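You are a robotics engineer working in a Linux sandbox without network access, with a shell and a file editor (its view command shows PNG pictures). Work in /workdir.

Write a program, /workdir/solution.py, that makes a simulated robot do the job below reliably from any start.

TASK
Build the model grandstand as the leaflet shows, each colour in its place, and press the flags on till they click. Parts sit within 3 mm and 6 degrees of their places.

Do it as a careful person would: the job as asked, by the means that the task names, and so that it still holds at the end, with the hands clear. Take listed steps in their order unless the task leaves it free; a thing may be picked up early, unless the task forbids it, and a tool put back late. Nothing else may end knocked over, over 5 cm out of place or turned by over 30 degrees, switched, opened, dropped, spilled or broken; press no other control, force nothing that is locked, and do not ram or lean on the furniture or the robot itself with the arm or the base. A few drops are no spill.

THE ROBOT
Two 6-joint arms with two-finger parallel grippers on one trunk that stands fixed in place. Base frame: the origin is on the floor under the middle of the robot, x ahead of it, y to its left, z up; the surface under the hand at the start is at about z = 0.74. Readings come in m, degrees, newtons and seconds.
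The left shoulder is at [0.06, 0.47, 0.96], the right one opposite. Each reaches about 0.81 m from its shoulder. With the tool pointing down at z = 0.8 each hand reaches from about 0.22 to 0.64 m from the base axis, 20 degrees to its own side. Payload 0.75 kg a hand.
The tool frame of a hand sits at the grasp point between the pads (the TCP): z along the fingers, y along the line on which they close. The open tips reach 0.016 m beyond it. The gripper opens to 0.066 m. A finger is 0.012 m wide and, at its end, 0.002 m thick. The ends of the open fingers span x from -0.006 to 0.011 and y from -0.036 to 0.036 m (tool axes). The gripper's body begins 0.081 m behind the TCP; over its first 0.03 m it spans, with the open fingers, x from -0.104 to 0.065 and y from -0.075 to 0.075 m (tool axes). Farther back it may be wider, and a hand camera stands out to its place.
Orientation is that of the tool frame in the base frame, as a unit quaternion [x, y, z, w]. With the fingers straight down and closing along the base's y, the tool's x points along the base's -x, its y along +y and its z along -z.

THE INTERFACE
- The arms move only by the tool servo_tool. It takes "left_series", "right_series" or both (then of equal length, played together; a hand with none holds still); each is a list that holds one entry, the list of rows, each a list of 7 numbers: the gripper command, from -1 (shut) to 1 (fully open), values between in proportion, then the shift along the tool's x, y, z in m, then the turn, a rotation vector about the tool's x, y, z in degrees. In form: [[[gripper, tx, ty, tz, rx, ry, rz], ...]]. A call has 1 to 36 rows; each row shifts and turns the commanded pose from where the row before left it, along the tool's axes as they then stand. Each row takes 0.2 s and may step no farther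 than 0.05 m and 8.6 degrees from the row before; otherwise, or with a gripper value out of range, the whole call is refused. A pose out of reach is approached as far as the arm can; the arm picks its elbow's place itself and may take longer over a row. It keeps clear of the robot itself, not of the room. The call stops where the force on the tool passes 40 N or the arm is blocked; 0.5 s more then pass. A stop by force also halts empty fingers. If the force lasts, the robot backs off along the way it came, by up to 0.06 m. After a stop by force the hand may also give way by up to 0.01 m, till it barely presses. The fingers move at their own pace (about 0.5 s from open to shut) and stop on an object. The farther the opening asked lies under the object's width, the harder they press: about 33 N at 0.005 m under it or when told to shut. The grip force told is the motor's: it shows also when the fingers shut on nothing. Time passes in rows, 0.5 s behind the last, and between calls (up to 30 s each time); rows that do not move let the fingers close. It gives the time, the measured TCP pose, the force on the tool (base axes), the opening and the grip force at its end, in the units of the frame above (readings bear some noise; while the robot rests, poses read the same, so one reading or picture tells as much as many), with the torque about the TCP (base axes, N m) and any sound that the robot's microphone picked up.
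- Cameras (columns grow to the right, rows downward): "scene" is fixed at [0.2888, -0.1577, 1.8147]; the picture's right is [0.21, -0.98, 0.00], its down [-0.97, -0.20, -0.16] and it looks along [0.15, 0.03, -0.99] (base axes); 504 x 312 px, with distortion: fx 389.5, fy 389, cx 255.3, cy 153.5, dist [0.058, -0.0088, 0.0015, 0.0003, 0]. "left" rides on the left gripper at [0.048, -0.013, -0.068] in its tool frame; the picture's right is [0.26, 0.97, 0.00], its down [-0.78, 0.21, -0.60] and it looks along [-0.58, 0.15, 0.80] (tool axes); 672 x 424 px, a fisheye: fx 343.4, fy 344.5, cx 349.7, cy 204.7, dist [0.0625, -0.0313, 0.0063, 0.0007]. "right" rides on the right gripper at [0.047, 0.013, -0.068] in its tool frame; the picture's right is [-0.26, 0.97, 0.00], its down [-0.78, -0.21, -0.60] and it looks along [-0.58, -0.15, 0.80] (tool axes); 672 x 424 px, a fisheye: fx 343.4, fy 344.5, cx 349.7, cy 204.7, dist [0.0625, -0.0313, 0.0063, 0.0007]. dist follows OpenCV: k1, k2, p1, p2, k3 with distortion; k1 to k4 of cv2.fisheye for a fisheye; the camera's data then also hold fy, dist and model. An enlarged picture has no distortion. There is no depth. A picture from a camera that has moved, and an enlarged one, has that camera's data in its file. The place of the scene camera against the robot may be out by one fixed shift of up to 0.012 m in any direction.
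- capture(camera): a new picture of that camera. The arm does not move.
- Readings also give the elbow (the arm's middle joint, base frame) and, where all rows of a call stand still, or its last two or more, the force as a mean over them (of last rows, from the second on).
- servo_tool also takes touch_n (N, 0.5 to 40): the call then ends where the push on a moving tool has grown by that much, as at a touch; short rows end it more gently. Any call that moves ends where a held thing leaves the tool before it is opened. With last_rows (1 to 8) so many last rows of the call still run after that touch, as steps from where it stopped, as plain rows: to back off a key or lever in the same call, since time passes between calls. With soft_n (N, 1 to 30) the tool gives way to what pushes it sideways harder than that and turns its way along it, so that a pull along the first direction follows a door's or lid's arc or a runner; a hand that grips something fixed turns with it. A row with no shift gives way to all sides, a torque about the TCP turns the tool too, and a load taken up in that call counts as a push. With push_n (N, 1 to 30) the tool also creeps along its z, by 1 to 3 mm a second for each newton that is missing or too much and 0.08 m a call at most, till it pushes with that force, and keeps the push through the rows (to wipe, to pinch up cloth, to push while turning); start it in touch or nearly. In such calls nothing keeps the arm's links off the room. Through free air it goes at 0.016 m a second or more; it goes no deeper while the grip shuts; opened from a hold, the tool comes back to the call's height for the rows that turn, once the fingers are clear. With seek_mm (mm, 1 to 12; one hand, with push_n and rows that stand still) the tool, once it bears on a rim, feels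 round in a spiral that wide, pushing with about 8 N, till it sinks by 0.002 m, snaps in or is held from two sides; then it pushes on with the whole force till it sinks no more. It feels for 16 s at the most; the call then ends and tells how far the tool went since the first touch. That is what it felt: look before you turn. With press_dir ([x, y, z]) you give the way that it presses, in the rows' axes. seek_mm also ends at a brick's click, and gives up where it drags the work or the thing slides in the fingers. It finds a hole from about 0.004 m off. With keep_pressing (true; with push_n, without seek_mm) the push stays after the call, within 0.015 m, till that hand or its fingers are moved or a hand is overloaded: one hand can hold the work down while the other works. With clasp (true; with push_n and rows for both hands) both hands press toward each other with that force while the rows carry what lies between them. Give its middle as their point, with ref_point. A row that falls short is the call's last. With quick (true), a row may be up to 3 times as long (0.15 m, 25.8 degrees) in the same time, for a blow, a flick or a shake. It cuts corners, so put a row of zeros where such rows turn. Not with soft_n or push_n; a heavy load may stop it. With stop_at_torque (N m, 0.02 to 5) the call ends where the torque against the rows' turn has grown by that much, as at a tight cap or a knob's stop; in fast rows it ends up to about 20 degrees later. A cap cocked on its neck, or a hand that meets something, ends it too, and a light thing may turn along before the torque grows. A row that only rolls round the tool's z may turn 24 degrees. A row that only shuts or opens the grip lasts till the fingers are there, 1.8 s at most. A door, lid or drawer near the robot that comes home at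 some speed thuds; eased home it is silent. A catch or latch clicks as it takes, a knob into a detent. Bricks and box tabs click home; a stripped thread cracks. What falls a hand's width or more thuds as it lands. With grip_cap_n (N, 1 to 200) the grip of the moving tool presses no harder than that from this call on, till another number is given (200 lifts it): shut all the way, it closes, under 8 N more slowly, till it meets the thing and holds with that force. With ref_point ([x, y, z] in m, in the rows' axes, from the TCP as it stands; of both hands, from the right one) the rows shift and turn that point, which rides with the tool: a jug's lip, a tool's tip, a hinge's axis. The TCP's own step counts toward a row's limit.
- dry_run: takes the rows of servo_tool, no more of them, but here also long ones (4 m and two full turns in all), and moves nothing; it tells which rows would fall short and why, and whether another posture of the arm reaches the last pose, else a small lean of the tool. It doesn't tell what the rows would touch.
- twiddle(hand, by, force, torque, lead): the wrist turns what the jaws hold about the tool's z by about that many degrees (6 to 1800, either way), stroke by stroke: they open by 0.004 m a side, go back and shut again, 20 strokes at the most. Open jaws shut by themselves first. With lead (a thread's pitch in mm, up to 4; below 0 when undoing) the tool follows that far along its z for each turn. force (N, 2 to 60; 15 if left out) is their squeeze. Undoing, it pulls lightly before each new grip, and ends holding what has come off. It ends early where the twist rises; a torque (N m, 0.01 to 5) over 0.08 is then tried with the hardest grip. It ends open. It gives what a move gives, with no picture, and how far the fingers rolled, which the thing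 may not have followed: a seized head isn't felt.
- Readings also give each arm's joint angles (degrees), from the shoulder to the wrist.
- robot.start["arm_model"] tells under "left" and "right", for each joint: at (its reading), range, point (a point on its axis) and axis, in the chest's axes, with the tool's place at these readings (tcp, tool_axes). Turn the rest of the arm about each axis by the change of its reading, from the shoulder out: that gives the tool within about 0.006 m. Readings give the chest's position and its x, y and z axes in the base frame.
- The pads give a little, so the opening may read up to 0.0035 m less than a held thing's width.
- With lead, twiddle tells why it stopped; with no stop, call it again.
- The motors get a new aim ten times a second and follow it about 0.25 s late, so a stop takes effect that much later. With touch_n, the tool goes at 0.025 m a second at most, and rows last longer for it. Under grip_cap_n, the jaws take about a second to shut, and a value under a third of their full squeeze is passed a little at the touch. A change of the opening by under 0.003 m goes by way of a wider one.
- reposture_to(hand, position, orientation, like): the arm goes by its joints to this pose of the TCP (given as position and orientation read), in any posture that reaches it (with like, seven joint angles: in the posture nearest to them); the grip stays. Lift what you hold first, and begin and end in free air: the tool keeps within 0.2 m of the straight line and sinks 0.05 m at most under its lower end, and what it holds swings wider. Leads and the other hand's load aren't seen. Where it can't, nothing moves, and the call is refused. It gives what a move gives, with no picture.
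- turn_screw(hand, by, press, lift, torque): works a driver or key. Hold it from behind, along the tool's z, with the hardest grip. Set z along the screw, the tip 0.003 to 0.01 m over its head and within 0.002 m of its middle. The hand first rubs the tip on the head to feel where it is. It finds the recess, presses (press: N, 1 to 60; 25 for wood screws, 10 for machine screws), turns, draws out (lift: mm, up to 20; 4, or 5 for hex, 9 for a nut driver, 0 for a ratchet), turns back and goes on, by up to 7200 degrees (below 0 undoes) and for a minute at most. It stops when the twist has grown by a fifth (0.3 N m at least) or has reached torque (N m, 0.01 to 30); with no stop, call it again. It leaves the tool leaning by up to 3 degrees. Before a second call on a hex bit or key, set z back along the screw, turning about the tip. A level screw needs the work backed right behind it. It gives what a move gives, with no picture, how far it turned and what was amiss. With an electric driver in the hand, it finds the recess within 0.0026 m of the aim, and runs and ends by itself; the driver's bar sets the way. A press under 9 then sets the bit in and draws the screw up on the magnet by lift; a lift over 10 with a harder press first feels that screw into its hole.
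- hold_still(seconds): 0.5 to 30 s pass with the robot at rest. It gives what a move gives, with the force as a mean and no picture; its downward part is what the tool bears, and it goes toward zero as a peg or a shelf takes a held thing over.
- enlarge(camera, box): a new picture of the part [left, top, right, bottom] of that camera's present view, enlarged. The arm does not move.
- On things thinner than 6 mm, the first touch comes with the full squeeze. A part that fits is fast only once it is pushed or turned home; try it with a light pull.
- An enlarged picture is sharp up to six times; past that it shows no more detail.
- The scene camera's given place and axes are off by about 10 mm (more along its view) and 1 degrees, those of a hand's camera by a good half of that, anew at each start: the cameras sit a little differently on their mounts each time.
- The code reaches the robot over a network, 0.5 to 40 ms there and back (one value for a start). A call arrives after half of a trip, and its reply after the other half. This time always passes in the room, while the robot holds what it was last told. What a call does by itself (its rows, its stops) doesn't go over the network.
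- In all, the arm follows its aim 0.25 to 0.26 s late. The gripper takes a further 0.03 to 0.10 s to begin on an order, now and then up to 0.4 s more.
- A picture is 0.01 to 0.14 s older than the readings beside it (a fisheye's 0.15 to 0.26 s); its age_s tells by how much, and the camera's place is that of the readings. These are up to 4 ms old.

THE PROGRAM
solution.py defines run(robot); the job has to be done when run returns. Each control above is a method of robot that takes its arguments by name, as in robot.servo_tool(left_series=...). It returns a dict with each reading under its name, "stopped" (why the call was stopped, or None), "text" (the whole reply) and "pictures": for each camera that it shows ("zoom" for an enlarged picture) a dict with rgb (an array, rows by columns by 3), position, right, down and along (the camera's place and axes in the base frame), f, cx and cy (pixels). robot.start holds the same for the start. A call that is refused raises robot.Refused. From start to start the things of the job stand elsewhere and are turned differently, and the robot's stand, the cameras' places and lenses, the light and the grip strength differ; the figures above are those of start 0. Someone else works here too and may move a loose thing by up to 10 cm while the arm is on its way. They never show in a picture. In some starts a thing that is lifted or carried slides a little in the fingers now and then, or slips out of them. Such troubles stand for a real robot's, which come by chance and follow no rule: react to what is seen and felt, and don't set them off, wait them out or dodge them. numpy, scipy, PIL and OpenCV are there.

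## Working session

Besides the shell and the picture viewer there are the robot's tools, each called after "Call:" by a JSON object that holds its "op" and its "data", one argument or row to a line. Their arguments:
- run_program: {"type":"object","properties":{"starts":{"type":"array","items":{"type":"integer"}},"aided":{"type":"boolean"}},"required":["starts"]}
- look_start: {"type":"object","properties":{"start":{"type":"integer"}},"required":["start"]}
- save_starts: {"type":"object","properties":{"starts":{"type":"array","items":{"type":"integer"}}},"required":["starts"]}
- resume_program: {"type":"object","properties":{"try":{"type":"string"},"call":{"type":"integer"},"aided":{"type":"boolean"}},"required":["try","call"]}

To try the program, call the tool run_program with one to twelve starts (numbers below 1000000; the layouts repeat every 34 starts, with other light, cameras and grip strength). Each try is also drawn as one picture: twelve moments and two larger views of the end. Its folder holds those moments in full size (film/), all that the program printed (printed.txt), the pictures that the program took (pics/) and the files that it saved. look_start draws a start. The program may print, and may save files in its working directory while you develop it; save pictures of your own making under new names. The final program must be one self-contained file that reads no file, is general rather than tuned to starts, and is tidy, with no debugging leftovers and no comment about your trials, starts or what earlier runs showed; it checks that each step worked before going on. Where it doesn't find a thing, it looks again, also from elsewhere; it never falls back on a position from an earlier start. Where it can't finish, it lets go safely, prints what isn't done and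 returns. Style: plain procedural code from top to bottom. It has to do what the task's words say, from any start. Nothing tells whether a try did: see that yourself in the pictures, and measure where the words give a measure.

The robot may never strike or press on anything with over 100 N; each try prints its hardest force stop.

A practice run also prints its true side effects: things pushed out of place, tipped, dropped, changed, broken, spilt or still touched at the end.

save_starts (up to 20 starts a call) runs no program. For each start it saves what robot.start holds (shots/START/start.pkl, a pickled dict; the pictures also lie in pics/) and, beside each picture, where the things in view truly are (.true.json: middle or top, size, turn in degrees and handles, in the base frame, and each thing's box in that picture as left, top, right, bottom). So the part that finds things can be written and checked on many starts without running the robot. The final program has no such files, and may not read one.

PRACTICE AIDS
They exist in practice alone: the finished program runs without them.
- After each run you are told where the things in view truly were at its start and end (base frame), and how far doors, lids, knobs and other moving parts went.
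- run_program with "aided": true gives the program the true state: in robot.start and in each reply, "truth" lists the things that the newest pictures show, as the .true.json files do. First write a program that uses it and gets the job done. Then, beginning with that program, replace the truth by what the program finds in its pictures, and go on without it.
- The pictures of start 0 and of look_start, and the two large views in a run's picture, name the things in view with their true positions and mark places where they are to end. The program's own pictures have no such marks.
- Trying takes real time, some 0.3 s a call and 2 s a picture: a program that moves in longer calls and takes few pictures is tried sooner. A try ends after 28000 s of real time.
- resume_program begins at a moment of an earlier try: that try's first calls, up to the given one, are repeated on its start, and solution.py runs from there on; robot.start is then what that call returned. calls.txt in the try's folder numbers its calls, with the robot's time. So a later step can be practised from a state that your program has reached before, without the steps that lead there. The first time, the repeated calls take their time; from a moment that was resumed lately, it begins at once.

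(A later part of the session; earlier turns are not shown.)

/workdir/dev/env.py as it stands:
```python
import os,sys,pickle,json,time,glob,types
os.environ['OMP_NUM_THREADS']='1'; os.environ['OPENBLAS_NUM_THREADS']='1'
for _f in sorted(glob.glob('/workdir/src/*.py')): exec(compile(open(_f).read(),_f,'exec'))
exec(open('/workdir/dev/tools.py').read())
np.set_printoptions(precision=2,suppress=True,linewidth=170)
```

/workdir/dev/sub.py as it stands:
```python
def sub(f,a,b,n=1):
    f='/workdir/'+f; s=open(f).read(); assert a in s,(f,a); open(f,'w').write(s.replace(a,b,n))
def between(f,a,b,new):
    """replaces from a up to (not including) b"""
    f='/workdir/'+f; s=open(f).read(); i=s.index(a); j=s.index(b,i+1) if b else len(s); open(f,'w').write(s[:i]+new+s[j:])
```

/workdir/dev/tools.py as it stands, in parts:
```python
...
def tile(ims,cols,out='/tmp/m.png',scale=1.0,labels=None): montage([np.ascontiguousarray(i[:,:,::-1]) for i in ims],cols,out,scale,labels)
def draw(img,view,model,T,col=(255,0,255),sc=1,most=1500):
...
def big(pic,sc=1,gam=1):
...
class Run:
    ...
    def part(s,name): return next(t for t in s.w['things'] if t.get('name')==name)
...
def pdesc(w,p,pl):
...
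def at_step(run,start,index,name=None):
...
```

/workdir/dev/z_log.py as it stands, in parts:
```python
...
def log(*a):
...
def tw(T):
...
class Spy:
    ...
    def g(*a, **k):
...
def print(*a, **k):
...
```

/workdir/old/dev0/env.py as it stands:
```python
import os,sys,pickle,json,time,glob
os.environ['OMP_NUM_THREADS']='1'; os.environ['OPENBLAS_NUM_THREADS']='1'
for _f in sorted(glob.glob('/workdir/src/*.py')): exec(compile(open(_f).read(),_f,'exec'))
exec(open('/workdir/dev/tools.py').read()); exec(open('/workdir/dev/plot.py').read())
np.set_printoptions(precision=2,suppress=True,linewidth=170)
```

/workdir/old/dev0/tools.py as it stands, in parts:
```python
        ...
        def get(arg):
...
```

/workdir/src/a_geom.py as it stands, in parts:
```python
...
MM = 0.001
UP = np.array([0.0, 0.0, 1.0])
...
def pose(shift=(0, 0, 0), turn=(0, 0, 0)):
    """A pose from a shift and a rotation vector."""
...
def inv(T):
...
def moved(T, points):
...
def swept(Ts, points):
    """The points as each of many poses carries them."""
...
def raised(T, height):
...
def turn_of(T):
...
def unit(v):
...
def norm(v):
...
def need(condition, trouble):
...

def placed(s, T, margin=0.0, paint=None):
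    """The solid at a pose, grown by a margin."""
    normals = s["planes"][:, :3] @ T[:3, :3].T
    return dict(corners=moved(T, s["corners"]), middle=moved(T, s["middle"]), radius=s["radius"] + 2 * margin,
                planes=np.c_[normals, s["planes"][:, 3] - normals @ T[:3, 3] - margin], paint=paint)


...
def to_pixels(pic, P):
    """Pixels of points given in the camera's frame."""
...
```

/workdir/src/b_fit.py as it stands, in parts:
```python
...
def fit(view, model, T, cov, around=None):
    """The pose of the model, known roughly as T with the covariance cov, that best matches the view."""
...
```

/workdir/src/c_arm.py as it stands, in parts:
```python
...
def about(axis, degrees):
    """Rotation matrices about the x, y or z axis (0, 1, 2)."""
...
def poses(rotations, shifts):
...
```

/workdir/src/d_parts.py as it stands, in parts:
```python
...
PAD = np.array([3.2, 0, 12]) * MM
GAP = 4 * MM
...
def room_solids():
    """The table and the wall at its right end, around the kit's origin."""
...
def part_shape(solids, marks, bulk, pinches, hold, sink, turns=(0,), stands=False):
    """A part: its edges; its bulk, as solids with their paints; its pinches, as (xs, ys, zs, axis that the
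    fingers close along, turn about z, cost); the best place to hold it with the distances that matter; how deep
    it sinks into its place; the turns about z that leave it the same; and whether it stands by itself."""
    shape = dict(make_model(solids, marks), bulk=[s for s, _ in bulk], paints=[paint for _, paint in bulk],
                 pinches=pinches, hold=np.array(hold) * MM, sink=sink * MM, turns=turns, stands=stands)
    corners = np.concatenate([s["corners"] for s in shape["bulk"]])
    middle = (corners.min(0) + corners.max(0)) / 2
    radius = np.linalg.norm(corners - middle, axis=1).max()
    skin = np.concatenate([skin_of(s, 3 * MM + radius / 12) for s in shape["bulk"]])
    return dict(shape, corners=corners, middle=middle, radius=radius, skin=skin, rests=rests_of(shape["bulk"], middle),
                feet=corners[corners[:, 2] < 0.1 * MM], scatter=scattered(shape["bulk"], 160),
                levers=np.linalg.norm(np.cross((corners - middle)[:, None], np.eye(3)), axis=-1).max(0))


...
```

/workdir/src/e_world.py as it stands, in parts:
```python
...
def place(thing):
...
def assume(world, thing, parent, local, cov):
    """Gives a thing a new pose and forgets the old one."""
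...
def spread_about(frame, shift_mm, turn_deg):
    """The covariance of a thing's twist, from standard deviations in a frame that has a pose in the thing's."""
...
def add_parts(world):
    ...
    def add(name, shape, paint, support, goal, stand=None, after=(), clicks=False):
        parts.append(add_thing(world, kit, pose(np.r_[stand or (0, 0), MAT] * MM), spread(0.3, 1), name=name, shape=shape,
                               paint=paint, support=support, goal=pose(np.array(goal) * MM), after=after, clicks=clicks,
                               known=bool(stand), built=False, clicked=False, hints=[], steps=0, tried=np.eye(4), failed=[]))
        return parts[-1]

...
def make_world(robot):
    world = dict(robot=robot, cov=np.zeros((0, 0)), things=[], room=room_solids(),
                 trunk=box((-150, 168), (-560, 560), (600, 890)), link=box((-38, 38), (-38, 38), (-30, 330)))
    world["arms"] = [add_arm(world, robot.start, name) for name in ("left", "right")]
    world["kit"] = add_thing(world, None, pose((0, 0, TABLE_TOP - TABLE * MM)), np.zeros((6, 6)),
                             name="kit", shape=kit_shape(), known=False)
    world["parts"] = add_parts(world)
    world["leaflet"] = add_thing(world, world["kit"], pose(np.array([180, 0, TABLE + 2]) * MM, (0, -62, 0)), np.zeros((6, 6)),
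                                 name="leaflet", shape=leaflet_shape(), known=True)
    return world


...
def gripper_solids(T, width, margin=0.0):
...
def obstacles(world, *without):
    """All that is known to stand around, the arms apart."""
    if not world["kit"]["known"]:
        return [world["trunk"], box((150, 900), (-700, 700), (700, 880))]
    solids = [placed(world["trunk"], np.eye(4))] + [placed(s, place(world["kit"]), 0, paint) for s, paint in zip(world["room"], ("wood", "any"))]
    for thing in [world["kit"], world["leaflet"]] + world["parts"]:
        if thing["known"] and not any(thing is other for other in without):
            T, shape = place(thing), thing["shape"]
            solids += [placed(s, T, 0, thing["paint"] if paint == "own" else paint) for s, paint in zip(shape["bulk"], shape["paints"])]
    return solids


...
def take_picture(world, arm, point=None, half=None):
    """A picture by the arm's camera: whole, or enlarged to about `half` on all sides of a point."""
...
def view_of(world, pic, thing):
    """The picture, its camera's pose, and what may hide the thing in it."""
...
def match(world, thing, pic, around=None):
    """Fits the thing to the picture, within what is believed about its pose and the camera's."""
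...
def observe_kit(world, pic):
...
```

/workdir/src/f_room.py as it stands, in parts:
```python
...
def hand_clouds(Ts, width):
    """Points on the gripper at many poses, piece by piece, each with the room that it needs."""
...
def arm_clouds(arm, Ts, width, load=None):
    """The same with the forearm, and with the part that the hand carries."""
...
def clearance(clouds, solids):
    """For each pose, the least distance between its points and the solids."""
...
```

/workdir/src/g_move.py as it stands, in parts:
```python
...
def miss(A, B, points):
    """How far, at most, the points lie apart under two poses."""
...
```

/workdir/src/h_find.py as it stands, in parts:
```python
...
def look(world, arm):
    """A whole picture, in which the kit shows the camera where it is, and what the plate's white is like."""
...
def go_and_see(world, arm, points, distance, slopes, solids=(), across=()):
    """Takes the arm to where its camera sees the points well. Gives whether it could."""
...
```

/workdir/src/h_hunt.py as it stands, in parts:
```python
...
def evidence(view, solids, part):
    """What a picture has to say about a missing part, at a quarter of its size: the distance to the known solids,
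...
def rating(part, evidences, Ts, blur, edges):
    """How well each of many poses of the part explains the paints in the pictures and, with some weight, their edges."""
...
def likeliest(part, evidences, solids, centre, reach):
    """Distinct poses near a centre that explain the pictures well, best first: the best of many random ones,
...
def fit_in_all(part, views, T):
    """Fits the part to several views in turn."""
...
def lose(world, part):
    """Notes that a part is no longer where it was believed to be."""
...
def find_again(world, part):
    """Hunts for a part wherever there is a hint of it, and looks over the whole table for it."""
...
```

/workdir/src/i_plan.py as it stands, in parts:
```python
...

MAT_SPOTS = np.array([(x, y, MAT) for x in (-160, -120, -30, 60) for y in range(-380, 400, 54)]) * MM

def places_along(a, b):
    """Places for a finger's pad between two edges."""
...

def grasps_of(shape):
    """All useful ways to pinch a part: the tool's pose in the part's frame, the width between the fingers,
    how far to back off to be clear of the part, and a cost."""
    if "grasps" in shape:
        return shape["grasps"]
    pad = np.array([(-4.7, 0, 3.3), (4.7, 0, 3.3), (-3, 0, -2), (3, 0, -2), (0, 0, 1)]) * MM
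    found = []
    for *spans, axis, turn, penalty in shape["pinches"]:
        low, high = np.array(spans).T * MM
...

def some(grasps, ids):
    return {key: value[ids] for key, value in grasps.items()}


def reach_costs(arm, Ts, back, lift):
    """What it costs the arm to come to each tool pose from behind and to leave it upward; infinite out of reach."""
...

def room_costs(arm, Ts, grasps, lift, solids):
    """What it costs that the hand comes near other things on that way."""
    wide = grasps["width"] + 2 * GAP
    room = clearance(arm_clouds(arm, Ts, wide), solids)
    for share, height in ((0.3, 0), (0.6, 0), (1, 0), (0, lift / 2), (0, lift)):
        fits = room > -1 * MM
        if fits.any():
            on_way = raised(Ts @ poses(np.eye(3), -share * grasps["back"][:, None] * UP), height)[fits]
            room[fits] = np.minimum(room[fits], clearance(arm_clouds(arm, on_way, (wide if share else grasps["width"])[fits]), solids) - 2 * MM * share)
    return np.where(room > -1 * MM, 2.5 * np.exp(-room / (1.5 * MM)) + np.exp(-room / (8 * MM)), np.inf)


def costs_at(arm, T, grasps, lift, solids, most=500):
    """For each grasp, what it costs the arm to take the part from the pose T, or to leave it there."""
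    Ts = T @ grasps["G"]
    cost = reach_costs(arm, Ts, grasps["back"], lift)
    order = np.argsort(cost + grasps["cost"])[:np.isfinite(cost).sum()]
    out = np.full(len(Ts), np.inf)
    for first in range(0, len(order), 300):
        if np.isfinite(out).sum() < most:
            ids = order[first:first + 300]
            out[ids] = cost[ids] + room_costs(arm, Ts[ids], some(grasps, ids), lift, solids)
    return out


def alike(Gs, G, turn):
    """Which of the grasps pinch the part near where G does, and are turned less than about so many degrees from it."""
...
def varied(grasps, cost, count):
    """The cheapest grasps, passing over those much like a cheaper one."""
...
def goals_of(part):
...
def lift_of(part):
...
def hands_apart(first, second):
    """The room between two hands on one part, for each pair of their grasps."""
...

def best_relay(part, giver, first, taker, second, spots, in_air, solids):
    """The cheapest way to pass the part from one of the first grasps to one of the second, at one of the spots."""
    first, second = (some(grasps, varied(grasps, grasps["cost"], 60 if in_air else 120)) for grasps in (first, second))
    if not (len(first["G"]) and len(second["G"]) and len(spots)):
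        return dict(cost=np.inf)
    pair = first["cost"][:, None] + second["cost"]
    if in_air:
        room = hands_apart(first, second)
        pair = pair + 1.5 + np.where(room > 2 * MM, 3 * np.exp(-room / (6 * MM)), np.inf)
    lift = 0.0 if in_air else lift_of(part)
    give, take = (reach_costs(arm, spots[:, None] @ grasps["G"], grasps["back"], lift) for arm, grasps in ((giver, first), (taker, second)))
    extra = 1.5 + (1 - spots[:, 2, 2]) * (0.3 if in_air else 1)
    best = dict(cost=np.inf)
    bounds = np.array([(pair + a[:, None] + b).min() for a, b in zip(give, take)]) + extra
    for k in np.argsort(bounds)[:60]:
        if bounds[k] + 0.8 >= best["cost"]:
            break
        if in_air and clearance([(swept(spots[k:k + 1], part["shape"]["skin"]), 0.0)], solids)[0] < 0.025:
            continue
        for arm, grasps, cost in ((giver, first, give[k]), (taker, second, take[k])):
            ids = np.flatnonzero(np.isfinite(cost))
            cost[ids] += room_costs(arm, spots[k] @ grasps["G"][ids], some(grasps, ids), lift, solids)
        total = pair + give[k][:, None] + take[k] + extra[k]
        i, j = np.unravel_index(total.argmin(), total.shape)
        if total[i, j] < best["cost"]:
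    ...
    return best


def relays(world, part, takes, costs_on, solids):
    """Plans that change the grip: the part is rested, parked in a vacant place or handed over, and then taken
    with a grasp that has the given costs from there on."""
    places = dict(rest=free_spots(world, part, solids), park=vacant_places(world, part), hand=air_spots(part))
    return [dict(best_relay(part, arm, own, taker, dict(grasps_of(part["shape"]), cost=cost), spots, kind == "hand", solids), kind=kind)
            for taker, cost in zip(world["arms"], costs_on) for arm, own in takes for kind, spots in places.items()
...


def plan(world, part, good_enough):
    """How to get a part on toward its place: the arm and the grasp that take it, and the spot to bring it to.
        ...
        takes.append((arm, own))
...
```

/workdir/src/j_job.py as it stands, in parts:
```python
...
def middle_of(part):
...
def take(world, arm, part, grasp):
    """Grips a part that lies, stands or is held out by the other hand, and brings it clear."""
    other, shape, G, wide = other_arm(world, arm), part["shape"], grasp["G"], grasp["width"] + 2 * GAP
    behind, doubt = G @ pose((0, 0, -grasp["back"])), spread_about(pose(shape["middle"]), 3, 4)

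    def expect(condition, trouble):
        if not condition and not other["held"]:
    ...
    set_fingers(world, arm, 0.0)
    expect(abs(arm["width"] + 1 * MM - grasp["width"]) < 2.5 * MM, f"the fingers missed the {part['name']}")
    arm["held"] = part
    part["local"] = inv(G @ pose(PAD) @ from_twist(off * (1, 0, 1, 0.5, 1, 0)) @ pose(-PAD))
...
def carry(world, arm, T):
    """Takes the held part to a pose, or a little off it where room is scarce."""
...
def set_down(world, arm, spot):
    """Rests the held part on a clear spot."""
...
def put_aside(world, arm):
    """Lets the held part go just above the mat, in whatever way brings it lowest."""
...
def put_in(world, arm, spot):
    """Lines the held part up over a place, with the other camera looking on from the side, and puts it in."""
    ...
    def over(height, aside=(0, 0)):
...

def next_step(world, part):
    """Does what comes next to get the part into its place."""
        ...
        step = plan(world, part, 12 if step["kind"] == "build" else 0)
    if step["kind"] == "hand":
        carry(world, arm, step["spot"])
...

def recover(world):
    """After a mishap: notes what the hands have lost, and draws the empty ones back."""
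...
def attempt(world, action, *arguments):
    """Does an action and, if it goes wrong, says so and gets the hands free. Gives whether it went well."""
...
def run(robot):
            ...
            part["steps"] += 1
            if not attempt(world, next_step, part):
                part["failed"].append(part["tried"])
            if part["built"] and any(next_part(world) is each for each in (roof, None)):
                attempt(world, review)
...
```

```bash
cd /workdir; python - <<'E'
exec(open('/workdir/dev/sub.py').read())
between('src/i_plan.py','def grasps_of(shape):','def some(grasps, ids):','''def with_room(shape, grasps):
    """Those grasps in which the open hand keeps off the part, each with how far it backs off to be clear of it."""
    for back in (0, 0.012, 0.03):
        clouds = hand_clouds(grasps["G"] @ pose((0, 0, -back)), grasps["width"] + 2 * GAP)
        grasps = some(grasps, clearance(clouds, shape["bulk"]) > 2.2 * MM)
    skin = swept(inv(grasps["G"]), shape["skin"])
    between = np.where(np.abs(skin[..., 0] - PAD[0]) < 0.02, 0.016 - skin[..., 2], 0).max(1)
    return dict(grasps, back=np.maximum(between + 0.012, 0.03))


def grasps_of(shape):
    """All useful ways to pinch a part squarely: the tool's pose in the part's frame, the width between the fingers
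    and a cost."""
    if "grasps" in shape:
        return shape["grasps"]
    pad = np.array([(-4.7, 0, 3.3), (4.7, 0, 3.3), (-3, 0, -2), (3, 0, -2), (0, 0, 1)]) * MM
    found = []
    for *spans, axis, turn, penalty in shape["pinches"]:
        low, high = np.array(spans).T * MM
        lines = [places_along(a, b) for a, b in zip(low, high)]
        lines[axis] = [(low[axis] + high[axis]) / 2]
        facing = np.roll(np.eye(3), axis - 1, axis=0)
        R = np.concatenate([facing @ about(1, np.arange(0, 360, 15.0)) @ about(2, flip) for flip in (0.0, 180.0)])
        Gs = poses(R, np.array(list(itertools.product(*lines)))[:, None]).reshape(-1, 4, 4)
        inside = np.delete(np.minimum(swept(Gs, pad) - low, high - swept(Gs, pad)), axis, -1).min(-1)
        Gs = pose(turn=(0, 0, turn)) @ Gs
        cost = penalty + np.mean(np.clip(1 - inside / (2 * MM), 0, 2.5) ** 2, 1)
        cost += np.sum(((Gs[:, :3, 3] - shape["hold"][0]) / shape["hold"][1]) ** 2, 1)
        keep = cost < cost.min() + 3.5
        found.append((Gs[keep] @ pose(-PAD), np.full(keep.sum(), high[axis] - low[axis]), cost[keep]))
    Gs, width, cost = map(np.concatenate, zip(*found))
    shape["grasps"] = with_room(shape, dict(G=Gs, width=width, cost=cost, square=Gs, narrow=width))
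    return shape["grasps"]


def slanted_grasps(shape):
    """Pinches that meet the part's faces at a slant. Each keeps the square one, and its width, that it may end as."""
    square, found = grasps_of(shape), []
    square = some(square, square["cost"] < square["cost"].min() + 1.5)
    for turn in [slant * axis for slant in (-24, -12, 12, 24) for axis in np.eye(3)[::2]]:
        Gs = square["G"] @ pose(PAD, turn) @ pose(-PAD)
        x, y, z = np.moveaxis(swept(inv(Gs), shape["skin"]) - PAD, -1, 0)
        touched = (np.abs(x) < 7 * MM) & (np.abs(z + 5 * MM) < 9 * MM)
        low, high = np.where(touched, y, 0).min(1), np.where(touched, y, 0).max(1)
        Gs[:, :3, 3] += Gs[:, :3, 1] * (low + high)[:, None] / 2
        found.append(dict(square, G=Gs, width=np.maximum(high - low, square["width"]), cost=square["cost"] + 2 + norm(turn) / 6))
    return with_room(shape, {key: np.concatenate([each[key] for each in found]) for key in square})


''')
between('src/i_plan.py','def room_costs(','def costs_at(','''def room_on_way(arm, Ts, grasps, lift, solids):
    """How near the hand comes to the solids on that way."""
    wide = grasps["width"] + 2 * GAP
    room = clearance(arm_clouds(arm, Ts, wide), solids)
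    for share, height in ((0.3, 0), (0.6, 0), (1, 0), (0, lift / 2), (0, lift)):
        fits = room > -1 * MM
        if fits.any():
            on_way = raised(Ts @ poses(np.eye(3), -share * grasps["back"][:, None] * UP), height)[fits]
            room[fits] = np.minimum(room[fits], clearance(arm_clouds(arm, on_way, (wide if share else grasps["width"])[fits]), solids) - 2 * MM * share)
    return room


def room_costs(arm, Ts, grasps, lift, solids):
    """What it costs that the hand comes near other things, above all near those that a touch would tip over."""
    room = room_on_way(arm, Ts, grasps, lift, solids)
    cost = np.where(room > -1 * MM, 2.5 * np.exp(-room / (1.5 * MM)) + np.exp(-room / (8 * MM)), np.inf)
    fits, frail = np.isfinite(cost), [s for s in solids if s["frail"]]
    if frail and fits.any():
        cost[fits] += 10 * np.exp(-room_on_way(arm, Ts[fits], some(grasps, fits), lift, frail) / (4 * MM))
    return cost


''')
between('src/i_plan.py','def plan(world, part, good_enough):',None,'''def ways_to_take(world, part, grasps, solids):
    """For each arm that can take the part, or for the one that holds it, the grasps with their costs."""
    for arm in world["arms"]:
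        if arm["held"] is part:
            return [(arm, some(dict(arm["grasp"], G=inv(part["local"]), cost=np.float64(0)), None))]
    costs = [grasps["cost"] + costs_at(arm, place(part), grasps, lift_of(part), solids, 1500) for arm in world["arms"]]
    return [(arm, some(dict(grasps, cost=cost), np.isfinite(cost))) for arm, cost in zip(world["arms"], costs) if np.isfinite(cost).any()]


def plan(world, part, good_enough):
    """How to get a part on toward its place: the arm and the grasp that take it, the spot to bring it to, and the
    cost, which is infinite if there is no way. Unless it can go straight there at a cost that is good enough,
    changes of grip are weighed too, and after them slanted grasps."""
    def wary(grasps):
        return dict(grasps, cost=grasps["cost"] + 2 * sum(alike(grasps["G"], G, 22) for G in part["failed"]))

    def least():
        return min(each["cost"] for each in plans)

    grasps, solids, lift = wary(grasps_of(part["shape"])), obstacles(world, part), lift_of(part)
    goals = [place(part["support"]) @ goal for goal in goals_of(part)]
    takes, plans = ways_to_take(world, part, grasps, solids), [dict(cost=np.inf)]
    for (arm, own), goal in itertools.product(takes, goals):
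        cost = own["cost"] + costs_at(arm, goal, own, lift, solids, 200)
        plans.append(dict(cost=cost.min(), arm=arm, grasp=some(own, cost.argmin()), spot=goal, kind="build"))
    if least() > good_enough:
        placing = grasps["cost"] + [np.min([costs_at(arm, goal, grasps, lift, solids, 400) for goal in goals], 0) for arm in world["arms"]]
        plans += relays(world, part, takes, placing, solids)
        if least() > 18 and part["parent"] is world["kit"]:
            slanted = ways_to_take(world, part, wary(slanted_grasps(part["shape"])), solids)
            plans += [each for each in relays(world, part, slanted, placing, solids) if each["kind"] == "rest"]
            takes += slanted
    if least() > 20 and part["shape"]["stands"]:
        righting = np.where(grasps["G"][:, 2, 2] < -0.6, 12 + grasps["cost"], np.inf)
        plans += relays(world, part, takes, [righting] * 2, solids)
    return min(plans, key=lambda each: each["cost"])
''')
sub('src/a_geom.py','def placed(s, T, margin=0.0, paint=None):','def placed(s, T, margin=0.0, paint=None, frail=False):')
sub('src/a_geom.py','- margin], paint=paint)','- margin], paint=paint, frail=frail)')
sub('src/e_world.py','''            T, shape = place(thing), thing["shape"]
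            solids += [placed(s, T, 0, thing["paint"] if paint == "own" else paint) for s, paint in zip(shape["bulk"], shape["paints"])]''',
'''            T, shape = place(thing), thing["shape"]
            frail = shape.get("radius", 1) < 0.04 and not thing["built"]
            solids += [placed(s, T, 0, thing["paint"] if paint == "own" else paint, frail) for s, paint in zip(shape["bulk"], shape["paints"])]''')
E
sed -n 26,58p src/a_geom.py; python - <<'E'
exec(open('/workdir/dev/env.py').read())
R=Run(23,5)
for p in R.w['parts']: print(p['name'],round(p['shape']['radius'],3),end='; ')
E
```

```text
def pose(shift=(0, 0, 0), turn=(0, 0, 0)):
    """A pose from a shift and a rotation vector."""
    T = np.eye(4)
    T[:3, :3] = Rotation.from_rotvec(np.radians(turn)).as_matrix()
    T[:3, 3] = shift
    return T


def inv(T):
    out = np.eye(4)
    out[:3, :3] = T[:3, :3].T
    out[:3, 3] = -T[:3, :3].T @ T[:3, 3]
    return out


def moved(T, points):
    return np.asarray(points) @ T[:3, :3].T + T[:3, 3]


def swept(Ts, points):
    """The points as each of many poses carries them."""
    return points @ np.swapaxes(Ts[:, :3, :3], 1, 2) + Ts[:, None, :3, 3]


def raised(T, height):
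    T = np.array(T)
    T[..., 2, 3] += height
    return T


def turn_of(T):
    return Rotation.from_matrix(T[:3, :3]).as_rotvec(degrees=True)

left frame 0.052; middle frame 0.052; right frame 0.052; red row 0.101; white row 0.101; blue row 0.101; yellow figure 0.018; green figure 0.018; orange figure 0.018; wall 0.109; yellow board 0.049; green board 0.049; back left post 0.061; front left post 0.061; back right post 0.061; front right post 0.061; roof 0.14; left flag 0.032; right flag 0.032; 
```

```bash
cd /workdir; python - <<'E'
exec(open('/workdir/dev/sub.py').read())
between('src/a_geom.py','def inv(T):','def moved(','''def inv(T):
    out = np.array(T)
    out[..., :3, :3] = np.swapaxes(T[..., :3, :3], -1, -2)
    out[..., :3, 3:] = -out[..., :3, :3] @ T[..., :3, 3:]
    return out


''')
sub('src/j_job.py','''    expect(abs(arm["width"] + 1 * MM - grasp["width"]) < 2.5 * MM, f"the fingers missed the {part['name']}")
''','''    expect(0.6 * grasp["narrow"] - 1 * MM < arm["width"] < grasp["width"] + 4 * MM, f"the fingers missed the {part['name']}")
    if arm["width"] + 1.5 * MM < (grasp["width"] + grasp["narrow"]) / 2:
        G = grasp["square"]
''')
between('src/j_job.py','def next_step(world, part):','    if step["kind"] == "hand":','''def swap(part, twin):
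    """Lets two equal parts change roles."""
    for key in ("local", "parent", "slot", "known", "hints", "failed"):
        part[key], twin[key] = twin[key], part[key]


def first_plan(world, part):
    """The plan for a part, or for an equal loose one in its stead if that is much easier."""
    twins = [each for each in world["parts"] if each is not part and not each["built"] and each["known"]
             and each["shape"] is part["shape"] and each["paint"] == part["paint"] and part["parent"] is world["kit"]]
    step = plan(world, part, 7) if part["known"] else dict(cost=np.inf)
    for twin in twins:
        if step["cost"] > 12:
            swap(part, twin)
            other = plan(world, part, 7)
            if other["cost"] < step["cost"] - 3:
                step = other
            else:
                swap(part, twin)
    if not part["known"]:
        find_again(world, part)
        step = plan(world, part, 7)
    return step


def next_step(world, part):
    """Does what comes next to get the part into its place."""
    for arm in world["arms"]:
        if arm["held"] and (arm["held"] is not part or sum(G is arm["grasp"]["G"] for G in part["failed"]) > 1):
            put_aside(world, arm)
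    step = first_plan(world, part)
    need(np.isfinite(step["cost"]), f"no hand can bring the {part['name']} to its place")
    arm = step["arm"]
    if not arm["held"]:
        part["tried"] = step["grasp"]["G"]
        take(world, arm, part, step["grasp"])
        anew = plan(world, part, 12 if step["kind"] == "build" else 0)
        if np.isfinite(anew["cost"]):
            step = anew
        need(step is anew or miss(part["local"], inv(part["tried"]), part["shape"]["corners"]) < 4 * MM,
             f"the {part['name']} sits badly in the fingers")
''')
E
cat > /tmp/t1.py <<'E'
exec(open('/workdir/dev/env.py').read())
for s,i in eval(sys.argv[1]):
    R,w,p=at_step(23,s,i)
    t=time.time(); pl=first_plan(w,p)
    print(s,p['name'],tw(p['local']),pdesc(w,p,pl) if np.isfinite(pl['cost']) else 'INF','%.0f s'%(time.time()-t))
    if np.isfinite(pl['cost']): g=pl['grasp']; print('    slant',turn_of(inv(g['square'])@g['G']),g['width'],g['narrow'])
E
python /tmp/t1.py "((3,174),(4,189),(14,441),(5,679),(0,739),(9,734))"
```

```text
3 white row [-197.81  329.02  -22.15  -33.13   -0.26  176.29] INF 2 s
4 white row [-194.04  219.89  -18.78  -25.92   -1.29  172.14] L 22.6 pad [1, -29, 8] tilt 13 az -76 hand r [320, 80, 921, 0, 0, 180] 9 s
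    slant [-12.  -0.   0.] 0.02727332341240136 0.024
14 orange figure [ 138.82 -384.15  -20.98  -28.34    8.98 -146.48] INF 3 s
5 left flag [ -22.12 -523.36  -24.82   -0.2     0.14  120.5 ] R 3.6 pad [0, 0, 10] tilt 29 az -149 > tilt 30 az 89 11 s
    slant [0. 0. 0.] 0.013000000000000001 0.013000000000000001
0 left flag [-119.7  -188.91  -18.17    0.03   -0.08 -110.47] R 7.7 pad [0, 0, 10] tilt 15 az -21 rest l [358, -68, 746, 0, 0, 0] 3 s
    slant [0. 0. 0.] 0.013000000000000001 0.013000000000000001
9 left flag [ 153.01 -419.5   -15.65   19.22   93.83    7.57] R 10.9 pad [-3, 0, 7] tilt 18 az 52 rest r [306, -208, 754, 50, 87, -44] 2 s
    slant [0. 0. 0.] 0.013000000000000001 0.013000000000000001
```

```bash
cd /workdir; cat > /tmp/t2.py <<'E'
exec(open('/workdir/dev/env.py').read())
for s,i in ((3,174),(14,441)):
    R,w,p=at_step(23,s,i)
    solids=obstacles(w,p)
    print(s,'at',middle_of(p), place(p)[:3,2])
    for name,g in (('square',grasps_of(p['shape'])),('slant',slanted_grasps(p['shape']))):
        for arm in w['arms']:
            Ts=place(p)@g['G']; rc=reach_costs(arm,Ts,g['back'],lift_of(p)); ok=np.isfinite(rc)
            if not ok.any(): print(name,len(Ts),arm['name'],'no reach'); continue
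            gg=some(g,ok); 
            room=room_on_way(arm,Ts[ok],gg,lift_of(p),solids)
            room2=room_on_way(arm,Ts[ok],gg,lift_of(p),solids[1:])
            print(name,len(Ts),arm['name'],ok.sum(),'best room',np.sort(room)[-3:]*1000,'without trunk',np.sort(room2)[-3:]*1000)
            for q in w['parts']:
                if q is not p and q['known'] and norm(middle_of(q)-middle_of(p))<0.12:
                    r=room_on_way(arm,Ts[ok],gg,lift_of(p),obstacles(w,p,q)); print('    without',q['name'],r.max()*1000)
E
python /tmp/t2.py; grep -n "trunk" -r dev/*.py | head
```

```text
3 at [0.27 0.25 0.75] [-0.36 -0.    0.93]
square 1316 left 205 best room [-5.06 -5.06 -5.02] without trunk [-0.54 -0.47 -0.47]
square 1316 right no reach
slant 1204 left 306 best room [-1.13 -1.06 -1.06] without trunk [0.12 2.3  2.3 ]
slant 1204 right no reach
14 at [ 0.68 -0.4   0.76] [ 0.38 -0.01  0.93]
square 3202 left no reach
square 3202 right 254 best room [-5.16 -5.1  -5.06] without trunk [-5.16 -5.1  -5.06]
    without front left post -5.062100623009978
    without back right post -5.062100623009978
    without front right post -1.2650071180071598
slant 4774 left no reach
slant 4774 right 376 best room [-5.02 -5.02 -5.  ] without trunk [-5.02 -5.02 -5.  ]
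    without front left post -5.003503321069734
    without back right post -5.003503321069734
    without front right post 5.172168490753467
```

```bash
cd /workdir; python - <<'E'
exec(open('/workdir/dev/sub.py').read())
between('src/i_plan.py','    for turn in [slant * axis','    return with_room(shape, {key','''    for slant, axis, back in itertools.product((-24, -12, 12, 24), np.eye(3)[::2], (0, 2.5 * MM)):
        Gs = square["G"] @ pose(PAD, slant * axis) @ pose(-PAD - back * UP)
        x, y, z = np.moveaxis(swept(inv(Gs), shape["skin"]) - PAD, -1, 0)
        touched = (np.abs(x) < 7 * MM) & (np.abs(z + 5 * MM) < 9 * MM)
        low, high = np.where(touched, y, 0).min(1), np.where(touched, y, 0).max(1)
        Gs[:, :3, 3] += Gs[:, :3, 1] * (low + high)[:, None] / 2
        cost = square["cost"] + 2 + abs(slant) / 6 + 0.5 * back / MM
        found.append(some(dict(square, G=Gs, width=np.maximum(high - low, square["width"]), cost=cost), high - low > 0.9 * square["width"]))
''')
sub('src/i_plan.py','def plan(world, part, good_enough):','def plan(world, part, good_enough, kinds=("build", "rest", "park", "hand")):')
sub('src/i_plan.py','''    def least():
        return min(each["cost"] for each in plans)
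''','''    def best():
        return min([each for each in plans if each["kind"] in kinds], key=lambda each: each["cost"], default=dict(cost=np.inf))
''')
sub('src/i_plan.py','ways_to_take(world, part, grasps, solids), [dict(cost=np.inf)]','ways_to_take(world, part, grasps, solids), []')
sub('src/i_plan.py','least()','best()["cost"]',9)
sub('src/i_plan.py','    return min(plans, key=lambda each: each["cost"])\n','    return best()\n')
between('src/j_job.py','def next_step(world, part):','def recover(','''def in_the_way(world, part):
    """A loose part that keeps the hands from another."""
    near = sorted((each for each in world["parts"] if each is not part and each["known"] and not each["built"]),
                  key=lambda each: np.linalg.norm(moved(place(each), each["shape"]["skin"]) - middle_of(part), axis=1).min())[:4]
    for count, each in enumerate(near, 1):
        if np.isfinite(plan(dict(world, parts=[one for one in world["parts"] if all(one is not gone for gone in near[:count])]), part, 7)["cost"]):
            return each
    need(False, f"no hand can bring the {part['name']} to its place")


def next_step(world, part):
    """Does what comes next to get the part into its place."""
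    for arm in world["arms"]:
        if arm["held"] and (arm["held"] is not part or sum(G is arm["grasp"]["G"] for G in part["failed"]) > 1):
            put_aside(world, arm)
    step, kinds = first_plan(world, part), KINDS
    if np.isinf(step["cost"]) and part["parent"] is world["kit"]:
        part, kinds = in_the_way(world, part), ["rest"]
        step = plan(world, part, 0, kinds)
    need(np.isfinite(step["cost"]), f"no hand can move the {part['name']} on")
    arm = step["arm"]
    if not arm["held"]:
        take(world, arm, part, step["grasp"])
        anew = plan(world, part, 12 if step["kind"] == "build" else 0, kinds)
        if np.isfinite(anew["cost"]):
            step = anew
        need(step is anew or miss(part["local"], inv(step["grasp"]["G"]), part["shape"]["corners"]) < 4 * MM,
             f"the {part['name']} sits badly in the fingers")
    if step["kind"] == "hand":
        carry(world, arm, step["spot"])
        take(world, step["taker"], part, step["regrasp"])
    elif step["kind"] == "rest":
        set_down(world, arm, step["spot"])
    else:
        put_in(world, arm, step["spot"])


''')
sub('src/i_plan.py','kinds=("build", "rest", "park", "hand")','kinds=KINDS')
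sub('src/i_plan.py','MAT_SPOTS = ','KINDS = ("build", "rest", "park", "hand")\nMAT_SPOTS = ')
sub('src/j_job.py','''    behind, doubt = G @ pose((0, 0, -grasp["back"])), spread_about(pose(shape["middle"]), 3, 4)
''','''    behind, doubt = G @ pose((0, 0, -grasp["back"])), spread_about(pose(shape["middle"]), 3, 4)
    world["tried"] = part["failed"], G
''')
sub('src/j_job.py','''            if not attempt(world, next_step, part):
                part["failed"].append(part["tried"])
''','''            if not attempt(world, next_step, part):
                list.append(*world["tried"])
''')
sub('src/e_world.py',' steps=0, tried=np.eye(4), failed=[]))',' steps=0, failed=[]))')
sub('src/e_world.py','things=[], room=room_solids(),','things=[], room=room_solids(), tried=([], None),')
E
python /tmp/t1.py "((3,174),(4,189))"
cat > /tmp/t3.py <<'E'
exec(open('/workdir/dev/env.py').read())
R,w,p=at_step(23,14,441)
t=time.time(); q=in_the_way(w,p); print(q['name'],time.time()-t)
pl=plan(w,q,0,['rest']); print(pdesc(w,q,pl),time.time()-t)
q['known']=False
pl=plan(w,p,7); print(pdesc(w,p,pl),time.time()-t);g=pl['grasp']; print('    slant',turn_of(inv(g['square'])@g['G']),g['width'],g['narrow'])
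E
python /tmp/t3.py
```

```text
3 white row [-197.81  329.02  -22.15  -33.13   -0.26  176.29] L 31.3 pad [0, -29, 9] tilt 2 az 173 hand r [325, 3, 862, 43, 0, -112] 9 s
    slant [-24.  -0.  -0.] 0.029653087201862636 0.024
4 white row [-194.04  219.89  -18.78  -25.92   -1.29  172.14] L 22.6 pad [1, -29, 8] tilt 13 az -76 hand r [320, 80, 921, 0, 0, 180] 11 s
    slant [-12.  -0.   0.] 0.02727332341240136 0.024
front right post 5.815103769302368Traceback (most recent call last):
  File "/tmp/t3.py", line 4, in <module>
    pl=plan(w,q,0,['rest']); print(pdesc(w,q,pl),time.time()-t)
                                   ~~~~~^^^^^^^^
  File "<string>", line 75, in pdesc
KeyError: 'grasp'
```

```bash
cd /workdir; python - <<'E'
exec(open('/workdir/dev/sub.py').read())
between('src/i_plan.py','def best_relay(','def relays(','''def best_relay(part, giver, first, taker, second, spots, kind, solids):
    """The cheapest way to pass the part from one of the first grasps to one of the second, at one of the spots.
    A part that can't tip over may be let go a little above the mat."""
    in_air, drop = kind == "hand", 3 * MM * (kind == "rest" and not part["shape"]["frail"])
    first, second = (some(grasps, varied(grasps, grasps["cost"], 60 if in_air else 120)) for grasps in (first, second))
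    if not (len(first["G"]) and len(second["G"]) and len(spots)):
        return dict(kind=kind, cost=np.inf)
    pair = first["cost"][:, None] + second["cost"]
    if in_air:
        room = hands_apart(first, second)
        pair = pair + 1.5 + np.where(room > 2 * MM, 3 * np.exp(-room / (6 * MM)), np.inf)
    lift = 0.0 if in_air else lift_of(part)
    give, take = (reach_costs(arm, spots[:, None] @ grasps["G"], grasps["back"], lift) for arm, grasps in ((giver, first), (taker, second)))
    extra = 1.5 + (1 - spots[:, 2, 2]) * (0.3 if in_air else 1)
    best = dict(cost=np.inf)
    bounds = np.array([(pair + a[:, None] + b).min() for a, b in zip(give, take)]) + extra
    for k in np.argsort(bounds)[:60]:
        if bounds[k] + 0.8 >= best["cost"]:
            break
        if in_air and clearance([(swept(spots[k:k + 1], part["shape"]["skin"]), 0.0)], solids)[0] < 0.025:
            continue
        for arm, grasps, cost, spot in ((giver, first, give[k], raised(spots[k], drop)), (taker, second, take[k], spots[k])):
            ids = np.flatnonzero(np.isfinite(cost))
            cost[ids] += room_costs(arm, spot @ grasps["G"][ids], some(grasps, ids), lift, solids)
        total = pair + give[k][:, None] + take[k] + extra[k]
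        i, j = np.unravel_index(total.argmin(), total.shape)
        if total[i, j] < best["cost"]:
            best = dict(cost=total[i, j], arm=giver, grasp=some(first, i), spot=spots[k], taker=taker, regrasp=some(second, j))
    return dict(best, kind=kind)


''')
sub('src/i_plan.py','''[dict(best_relay(part, arm, own, taker, dict(grasps_of(part["shape"]), cost=cost), spots, kind == "hand", solids), kind=kind)''','''[best_relay(part, arm, own, taker, dict(grasps_of(part["shape"]), cost=cost), spots, kind, solids)''')
sub('src/i_plan.py','''[each for each in relays(world, part, slanted, placing, solids) if each["kind"] == "rest"]''','relays(world, part, slanted, placing, solids)')
sub('src/e_world.py','''frail = shape.get("radius", 1) < 0.04 and not thing["built"]''','''frail = shape.get("frail") and not thing["built"]''')
sub('src/d_parts.py','radius=radius, skin=skin,','radius=radius, frail=radius < 0.04, skin=skin,')
E
python /tmp/t1.py "((3,174),(4,189))"; python /tmp/t3.py
```

```text
3 white row [-197.81  329.02  -22.15  -33.13   -0.26  176.29] L 23.3 pad [0, -14, 10] tilt 14 az 103 rest r [312, -76, 746, 0, 0, -30] 12 s
    slant [24. -0. -0.] 0.029401458915119083 0.024
4 white row [-194.04  219.89  -18.78  -25.92   -1.29  172.14] L 14.2 pad [1, -29, 8] tilt 13 az -76 rest r [304, 31, 746, 0, 0, 150] 6 s
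    slant [-12.  -0.   0.] 0.02727332341240136 0.024
front right post 5.60270881652832
R 21.4 pad [1, 0, 108] tilt 46 az -72 rest r [400, -235, 752, 30, -110, -110] 18.521635055541992
R 12.1 pad [1, 0, 17] tilt 35 az 71 rest r [368, -234, 746, 0, 0, 121] 23.292179584503174
    slant [-12.   0.  -0.] 0.01701834061751421 0.015
```

```bash
cd /workdir; python - <<'E'
exec(open('/workdir/dev/sub.py').read())
between('src/h_hunt.py','def hunt(world, part, centre):','def lose(','''def best_fit(part, evidences, solids, centre, reach):
    """The pose of the part near a centre that explains the pictures best, with how well its edges and paints fit."""
    fits = [fit_in_all(part, [each["view"] for each in evidences], T) for T in likeliest(part, evidences, solids, centre, reach)[:6]]
    painted = rating(part, evidences, np.array([result["pose"] for result in fits]), 1 * MM, 0)
    most = max([result["explains"] for result in fits] + [50])
    best = np.argmax([result["explains"] / most for result in fits] + painted)
    return dict(fits[best], painted=painted[best])


def hunt(world, part, centre):
    """Looks from several sides for a part that lies, in any way, not far from a point. Gives whether it was found."""
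    kit, radius, seen, sights = world["kit"], part["shape"]["radius"], [], []
    centre, reach = np.r_[centre[:2], place(kit)[2, 3]], 0.11
    for slopes in ((70, 85, 55), (50, 65, 38), (60, 45, 80), (45, 60, 35)):
        arms = sorted(world["arms"], key=lambda arm: norm(arm["shoulder"] - centre))
        points = centre + np.array(list(itertools.product((-1, 0, 1), (-1, 0, 1), (0.1,)))) * (0.5 * reach + 0.4 * radius)
        arm = next((arm for arm in arms if go_and_see(world, arm, points, 0.13 + 1.1 * reach + 0.6 * radius, slopes, [], sights)), None)
        if arm is None:
            continue
        look(world, arm)
        pic = take_picture(world, arm, centre, reach + radius)
        observe_kit(world, pic)
        view, solids = view_of(world, pic, part), obstacles(world, part)
        sights.append(unit(centre - view[1][:3, 3]))
        hands = [s for each in world["arms"] for s in gripper_solids(place(each["hand"]), each["width"])[:8 if each is arm else None]]
        seen.append((evidence(view, solids + hands, part), inv(place(kit)) @ view[1]))
        evidences = [dict(each, view=(each["view"][0], place(kit) @ camera, each["view"][2])) for each, camera in seen]
        if len(seen) < 2:
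            continue
        best = best_fit(part, evidences, solids, centre, reach)
        if best["score"] > 0.5 and best["painted"] > -0.1:
            assume(world, part, kit, inv(place(kit)) @ best["pose"], spread_about(pose(part["shape"]["middle"]), 1, 1.5))
            part["known"] = True
            return True
    return False


''')
E
for s in 0 9 10 13 14; do echo == $s; grep -n "hunting\|HUNT" runs/023_start$s/log.txt | cut -c1-120 | head -12; done
python - <<'E'
exec(open('/workdir/dev/env.py').read())
ims=[]
for s,ii in ((13,(394,397,400,404)),):
    R=Run(23,s)
    for i in ii: ims.append(big(R.pic(i),1))
tile(ims,2,scale=0.8)
E
```

```text
== 0
517: 316  491.9 hunting yellow figure [390.54 -57.31 760.6 ]
534: 329  518.8 HUNT yellow figure False 
1372: 757 1194.6 hunting left flag [ 388.29 -261.06  772.52]
1381: 764 1207.4 HUNT left flag True [-119.59 -187.85  -18.2     0.07   -0.16 -110.44]
1477: 807 1282.4 hunting right flag [ 327.8  -249.14  771.18]
1494: 820 1306.4 HUNT right flag False 
1548: 857 1391.2 hunting right flag [398.21 335.42 749.52]
1566: 869 1415.7 HUNT right flag False 
1567: 869 1415.7 hunting right flag [643.79 176.98 755.34]
1584: 881 1442.7 HUNT right flag False 
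1585: 881 1442.7 hunting right flag [ 612.15 -432.26  756.31]
1602: 893 1471.1 HUNT right flag False 
== 9
319: 192  302.1 hunting red row [ 310.01 -128.93  763.39]
328: 198  308.6 HUNT red row True [-161.01  -57.45  -18.15   -2.65    0.02  179.37]
1504: 813 1375.4 hunting right flag [ 673.58 -398.6   767.41]
1521: 826 1404.0 HUNT right flag False 
== 10
1417: 784 1241.3 hunting left flag [316.88  84.76 772.97]
1439: 797 1267.2 HUNT left flag False 
1482: 825 1317.1 hunting left flag [316.97  83.88 772.97]
1503: 838 1342.2 HUNT left flag False 
== 13
670: 390  619.2 hunting orange figure [ 674.94 -400.18  749.08]
687: 404  649.7 HUNT orange figure False 
734: 435  714.7 hunting orange figure [ 669.14 -406.35  747.91]
751: 448  742.4 HUNT orange figure False 
803: 482  819.5 hunting orange figure [ 669.59 -406.33  748.  ]
820: 495  847.2 HUNT orange figure False 
872: 529  924.8 hunting orange figure [ 668.37 -407.15  748.06]
889: 542  952.0 HUNT orange figure False 
941: 576 1029.2 hunting orange figure [ 669.57 -406.34  748.12]
958: 589 1057.3 HUNT orange figure False 
1010: 623 1134.1 hunting orange figure [ 669.58 -406.33  748.16]
1027: 636 1161.4 HUNT orange figure False 
== 14
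1623: 856 1317.4 hunting left flag [ 357.97 -396.95  774.07]
1632: 863 1327.5 HUNT left flag True [-182.84 -376.27  -18.22   -0.13    0.01   78.02]
1703: 905 1409.3 hunting left flag [366.71 -76.7  772.73]
1722: 918 1433.8 HUNT left flag False 
```

View /tmp/m.png

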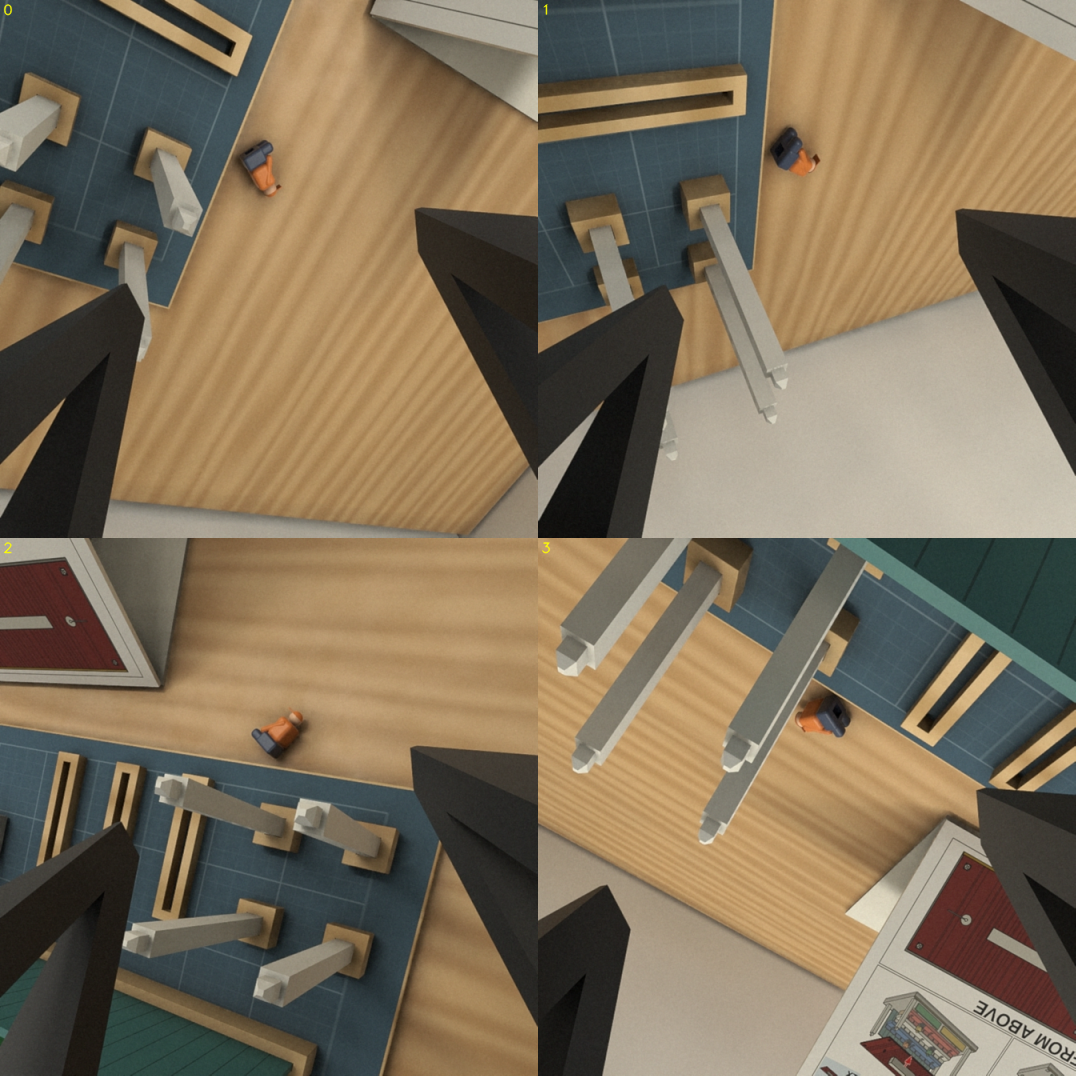

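```bash
cd /workdir; cat > dev/hunt.py <<'E'
exec(open('/workdir/dev/env.py').read())
import re
def hunts(run,s):
    L=open('/workdir/runs/%03d_start%d/log.txt'%(run,s)).read().split('\n'); out=[]
    for l in L:
        m=re.match(r'\s*(\d+)\s+\S+ hunting (.*) \[(.*)\]',l)
        if m: cur=[int(m[1]),m[2],np.array([float(x) for x in m[3].split()])/1000]
        m=re.match(r'\s*(\d+)\s+\S+ HUNT .* (True|False)',l)
        if m: out.append(cur+[int(m[1]),m[2]])
    return out
def load(run,s,h,R=None):
    R=R or Run(run,s); w=R.w; a,name,c,b,res=h; part=R.part(name); seen=[]
    for i in sorted(R.taken):
        if a<i<=b:
            pic=R.pic(i)
            if pic['rgb'].shape[0]!=672: continue
            observe_kit(w,pic); part['known']=False
            arm=pic['camera']['parent']['parent']
            view,solids=view_of(w,pic,part),obstacles(w,part)
            hands=[x for each in w['arms'] for x in gripper_solids(place(each['hand']),each['width'])[:8 if each is arm else None]]
            seen.append((evidence(view,solids+hands,part),inv(place(w['kit']))@view[1]))
    ev=[dict(each,view=(each['view'][0],place(w['kit'])@cam,each['view'][2])) for each,cam in seen]
    return R,w,part,ev,solids,np.r_[c[:2],place(w['kit'])[2,3]]
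def crop(view,part,T,half=70,sc=2,col=(255,0,255),drawit=True):
    pic=view[0]; im=big(pic,sc).copy()
    if drawit: draw(im,view,part['shape'],T,col,sc,300)
    u,v=(to_pixels(pic,moved(inv(view[1]),moved(T,part['shape']['middle'])))*sc).astype(int); h=half*sc
    im=np.pad(im,((h,h),(h,h),(0,0))); u=np.clip(u,0,im.shape[1]-2*h); v=np.clip(v,0,im.shape[0]-2*h)
    return im[v:v+2*h,u:u+2*h]
E
cat > /tmp/t4.py <<'E'
exec(open('/workdir/dev/hunt.py').read())
ims=[]
for s,k in eval(sys.argv[1]):
    h=hunts(23,s)[k]; R,w,part,ev,solids,c=load(23,s,h)
    t=time.time(); Ts=likeliest(part,ev,solids,c,0.11)[:6]; t1=time.time()-t
    fits=[fit_in_all(part,[e['view'] for e in ev],T) for T in Ts]
    P=np.array([f['pose'] for f in fits]); pa=rating(part,ev,P,1*MM,0)
    print(s,h[1],len(ev),'%.0f %.0f s'%(t1,time.time()-t))
    for f,p,T in zip(fits,pa,Ts): print('   ',tw(inv(place(w['kit']))@f['pose']).round(0),'score %.2f explains %.0f painted %.2f'%(f['score'],f['explains'],p),'merit %.2f'%rating(part,ev,T[None],0.42*MM,1)[0])
    most=max(f['explains'] for f in fits); b=np.argmax([f['explains']/most for f in fits]+pa)
    row=[crop(e['view'],part,fits[b]['pose']) for e in ev]; ims+=row+[row[0]*0]*(4-len(row))
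tile(ims,4)
E
python /tmp/t4.py "((13,0),(10,0),(9,1),(14,1))"
```

```text
13 orange figure 4 3 3 s
    [  48. -215.   -6.  -26.   -2. -142.] score 0.00 explains 1 painted -0.01 merit 0.00
    [  55. -222.  -15.  -38.   18. -131.] score 0.00 explains -0 painted -0.01 merit 0.00
    [  50. -216.   -1.  -24.  132.   24.] score 0.00 explains 0 painted 0.00 merit 0.00
    [  57. -217.  -18.   35.   -7.   91.] score 0.00 explains 0 painted 0.00 merit 0.00
    [  44. -222.   -9.   55.   65.   41.] score 0.00 explains 0 painted 0.00 merit 0.00
    [  42. -216.   -3.    4.  112.   73.] score 0.00 explains 3 painted -0.00 merit 0.00
10 left flag 4 3 3 s
    [-61.  58. 134.  19.  91. -36.] score 0.00 explains 22 painted -0.00 merit 0.07
    [-79.  69. 156.  29. 110. -37.] score 0.00 explains -4 painted -0.00 merit 0.06
    [-50.  62. 143.  60.  85. -75.] score 0.00 explains -35 painted -0.00 merit 0.05
    [-89.  30. 151. 136. -18. 101.] score 0.00 explains -10 painted -0.00 merit 0.05
    [-84.  42. 149. 137. -20. 101.] score 0.00 explains -3 painted -0.00 merit 0.05
    [-71.  65. 154. 103.  14.  39.] score 0.00 explains 4 painted -0.00 merit 0.04
9 right flag 4 3 3 s
    [ 247. -207.  183.   13.   -4.   38.] score 0.00 explains 0 painted -0.01 merit 0.01
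    [ 243. -240.  229.  -92.   27.  -47.] score 0.00 explains 0 painted 0.00 merit 0.00
    [ 285. -204.  240.   89.  -29.  -54.] score 0.00 explains 0 painted 0.00 merit 0.00
    [ 273. -253.  234.  -94.  -13.   12.] score 0.00 explains 0 painted 0.00 merit 0.00
    [ 250. -216.  218.   21.   25.   49.] score 0.00 explains 0 painted 0.00 merit 0.00
    [ 292. -212.  258.  111.   55.  -95.] score 0.00 explains 0 painted 0.00 merit 0.00Traceback (most recent call last):
  File "/tmp/t4.py", line 10, in <module>
    most=max(f['explains'] for f in fits); b=np.argmax([f['explains']/most for f in fits]+pa)
                                                        ~~~~~~~~~~~~~^~~~~
ZeroDivisionError: division by zero
```

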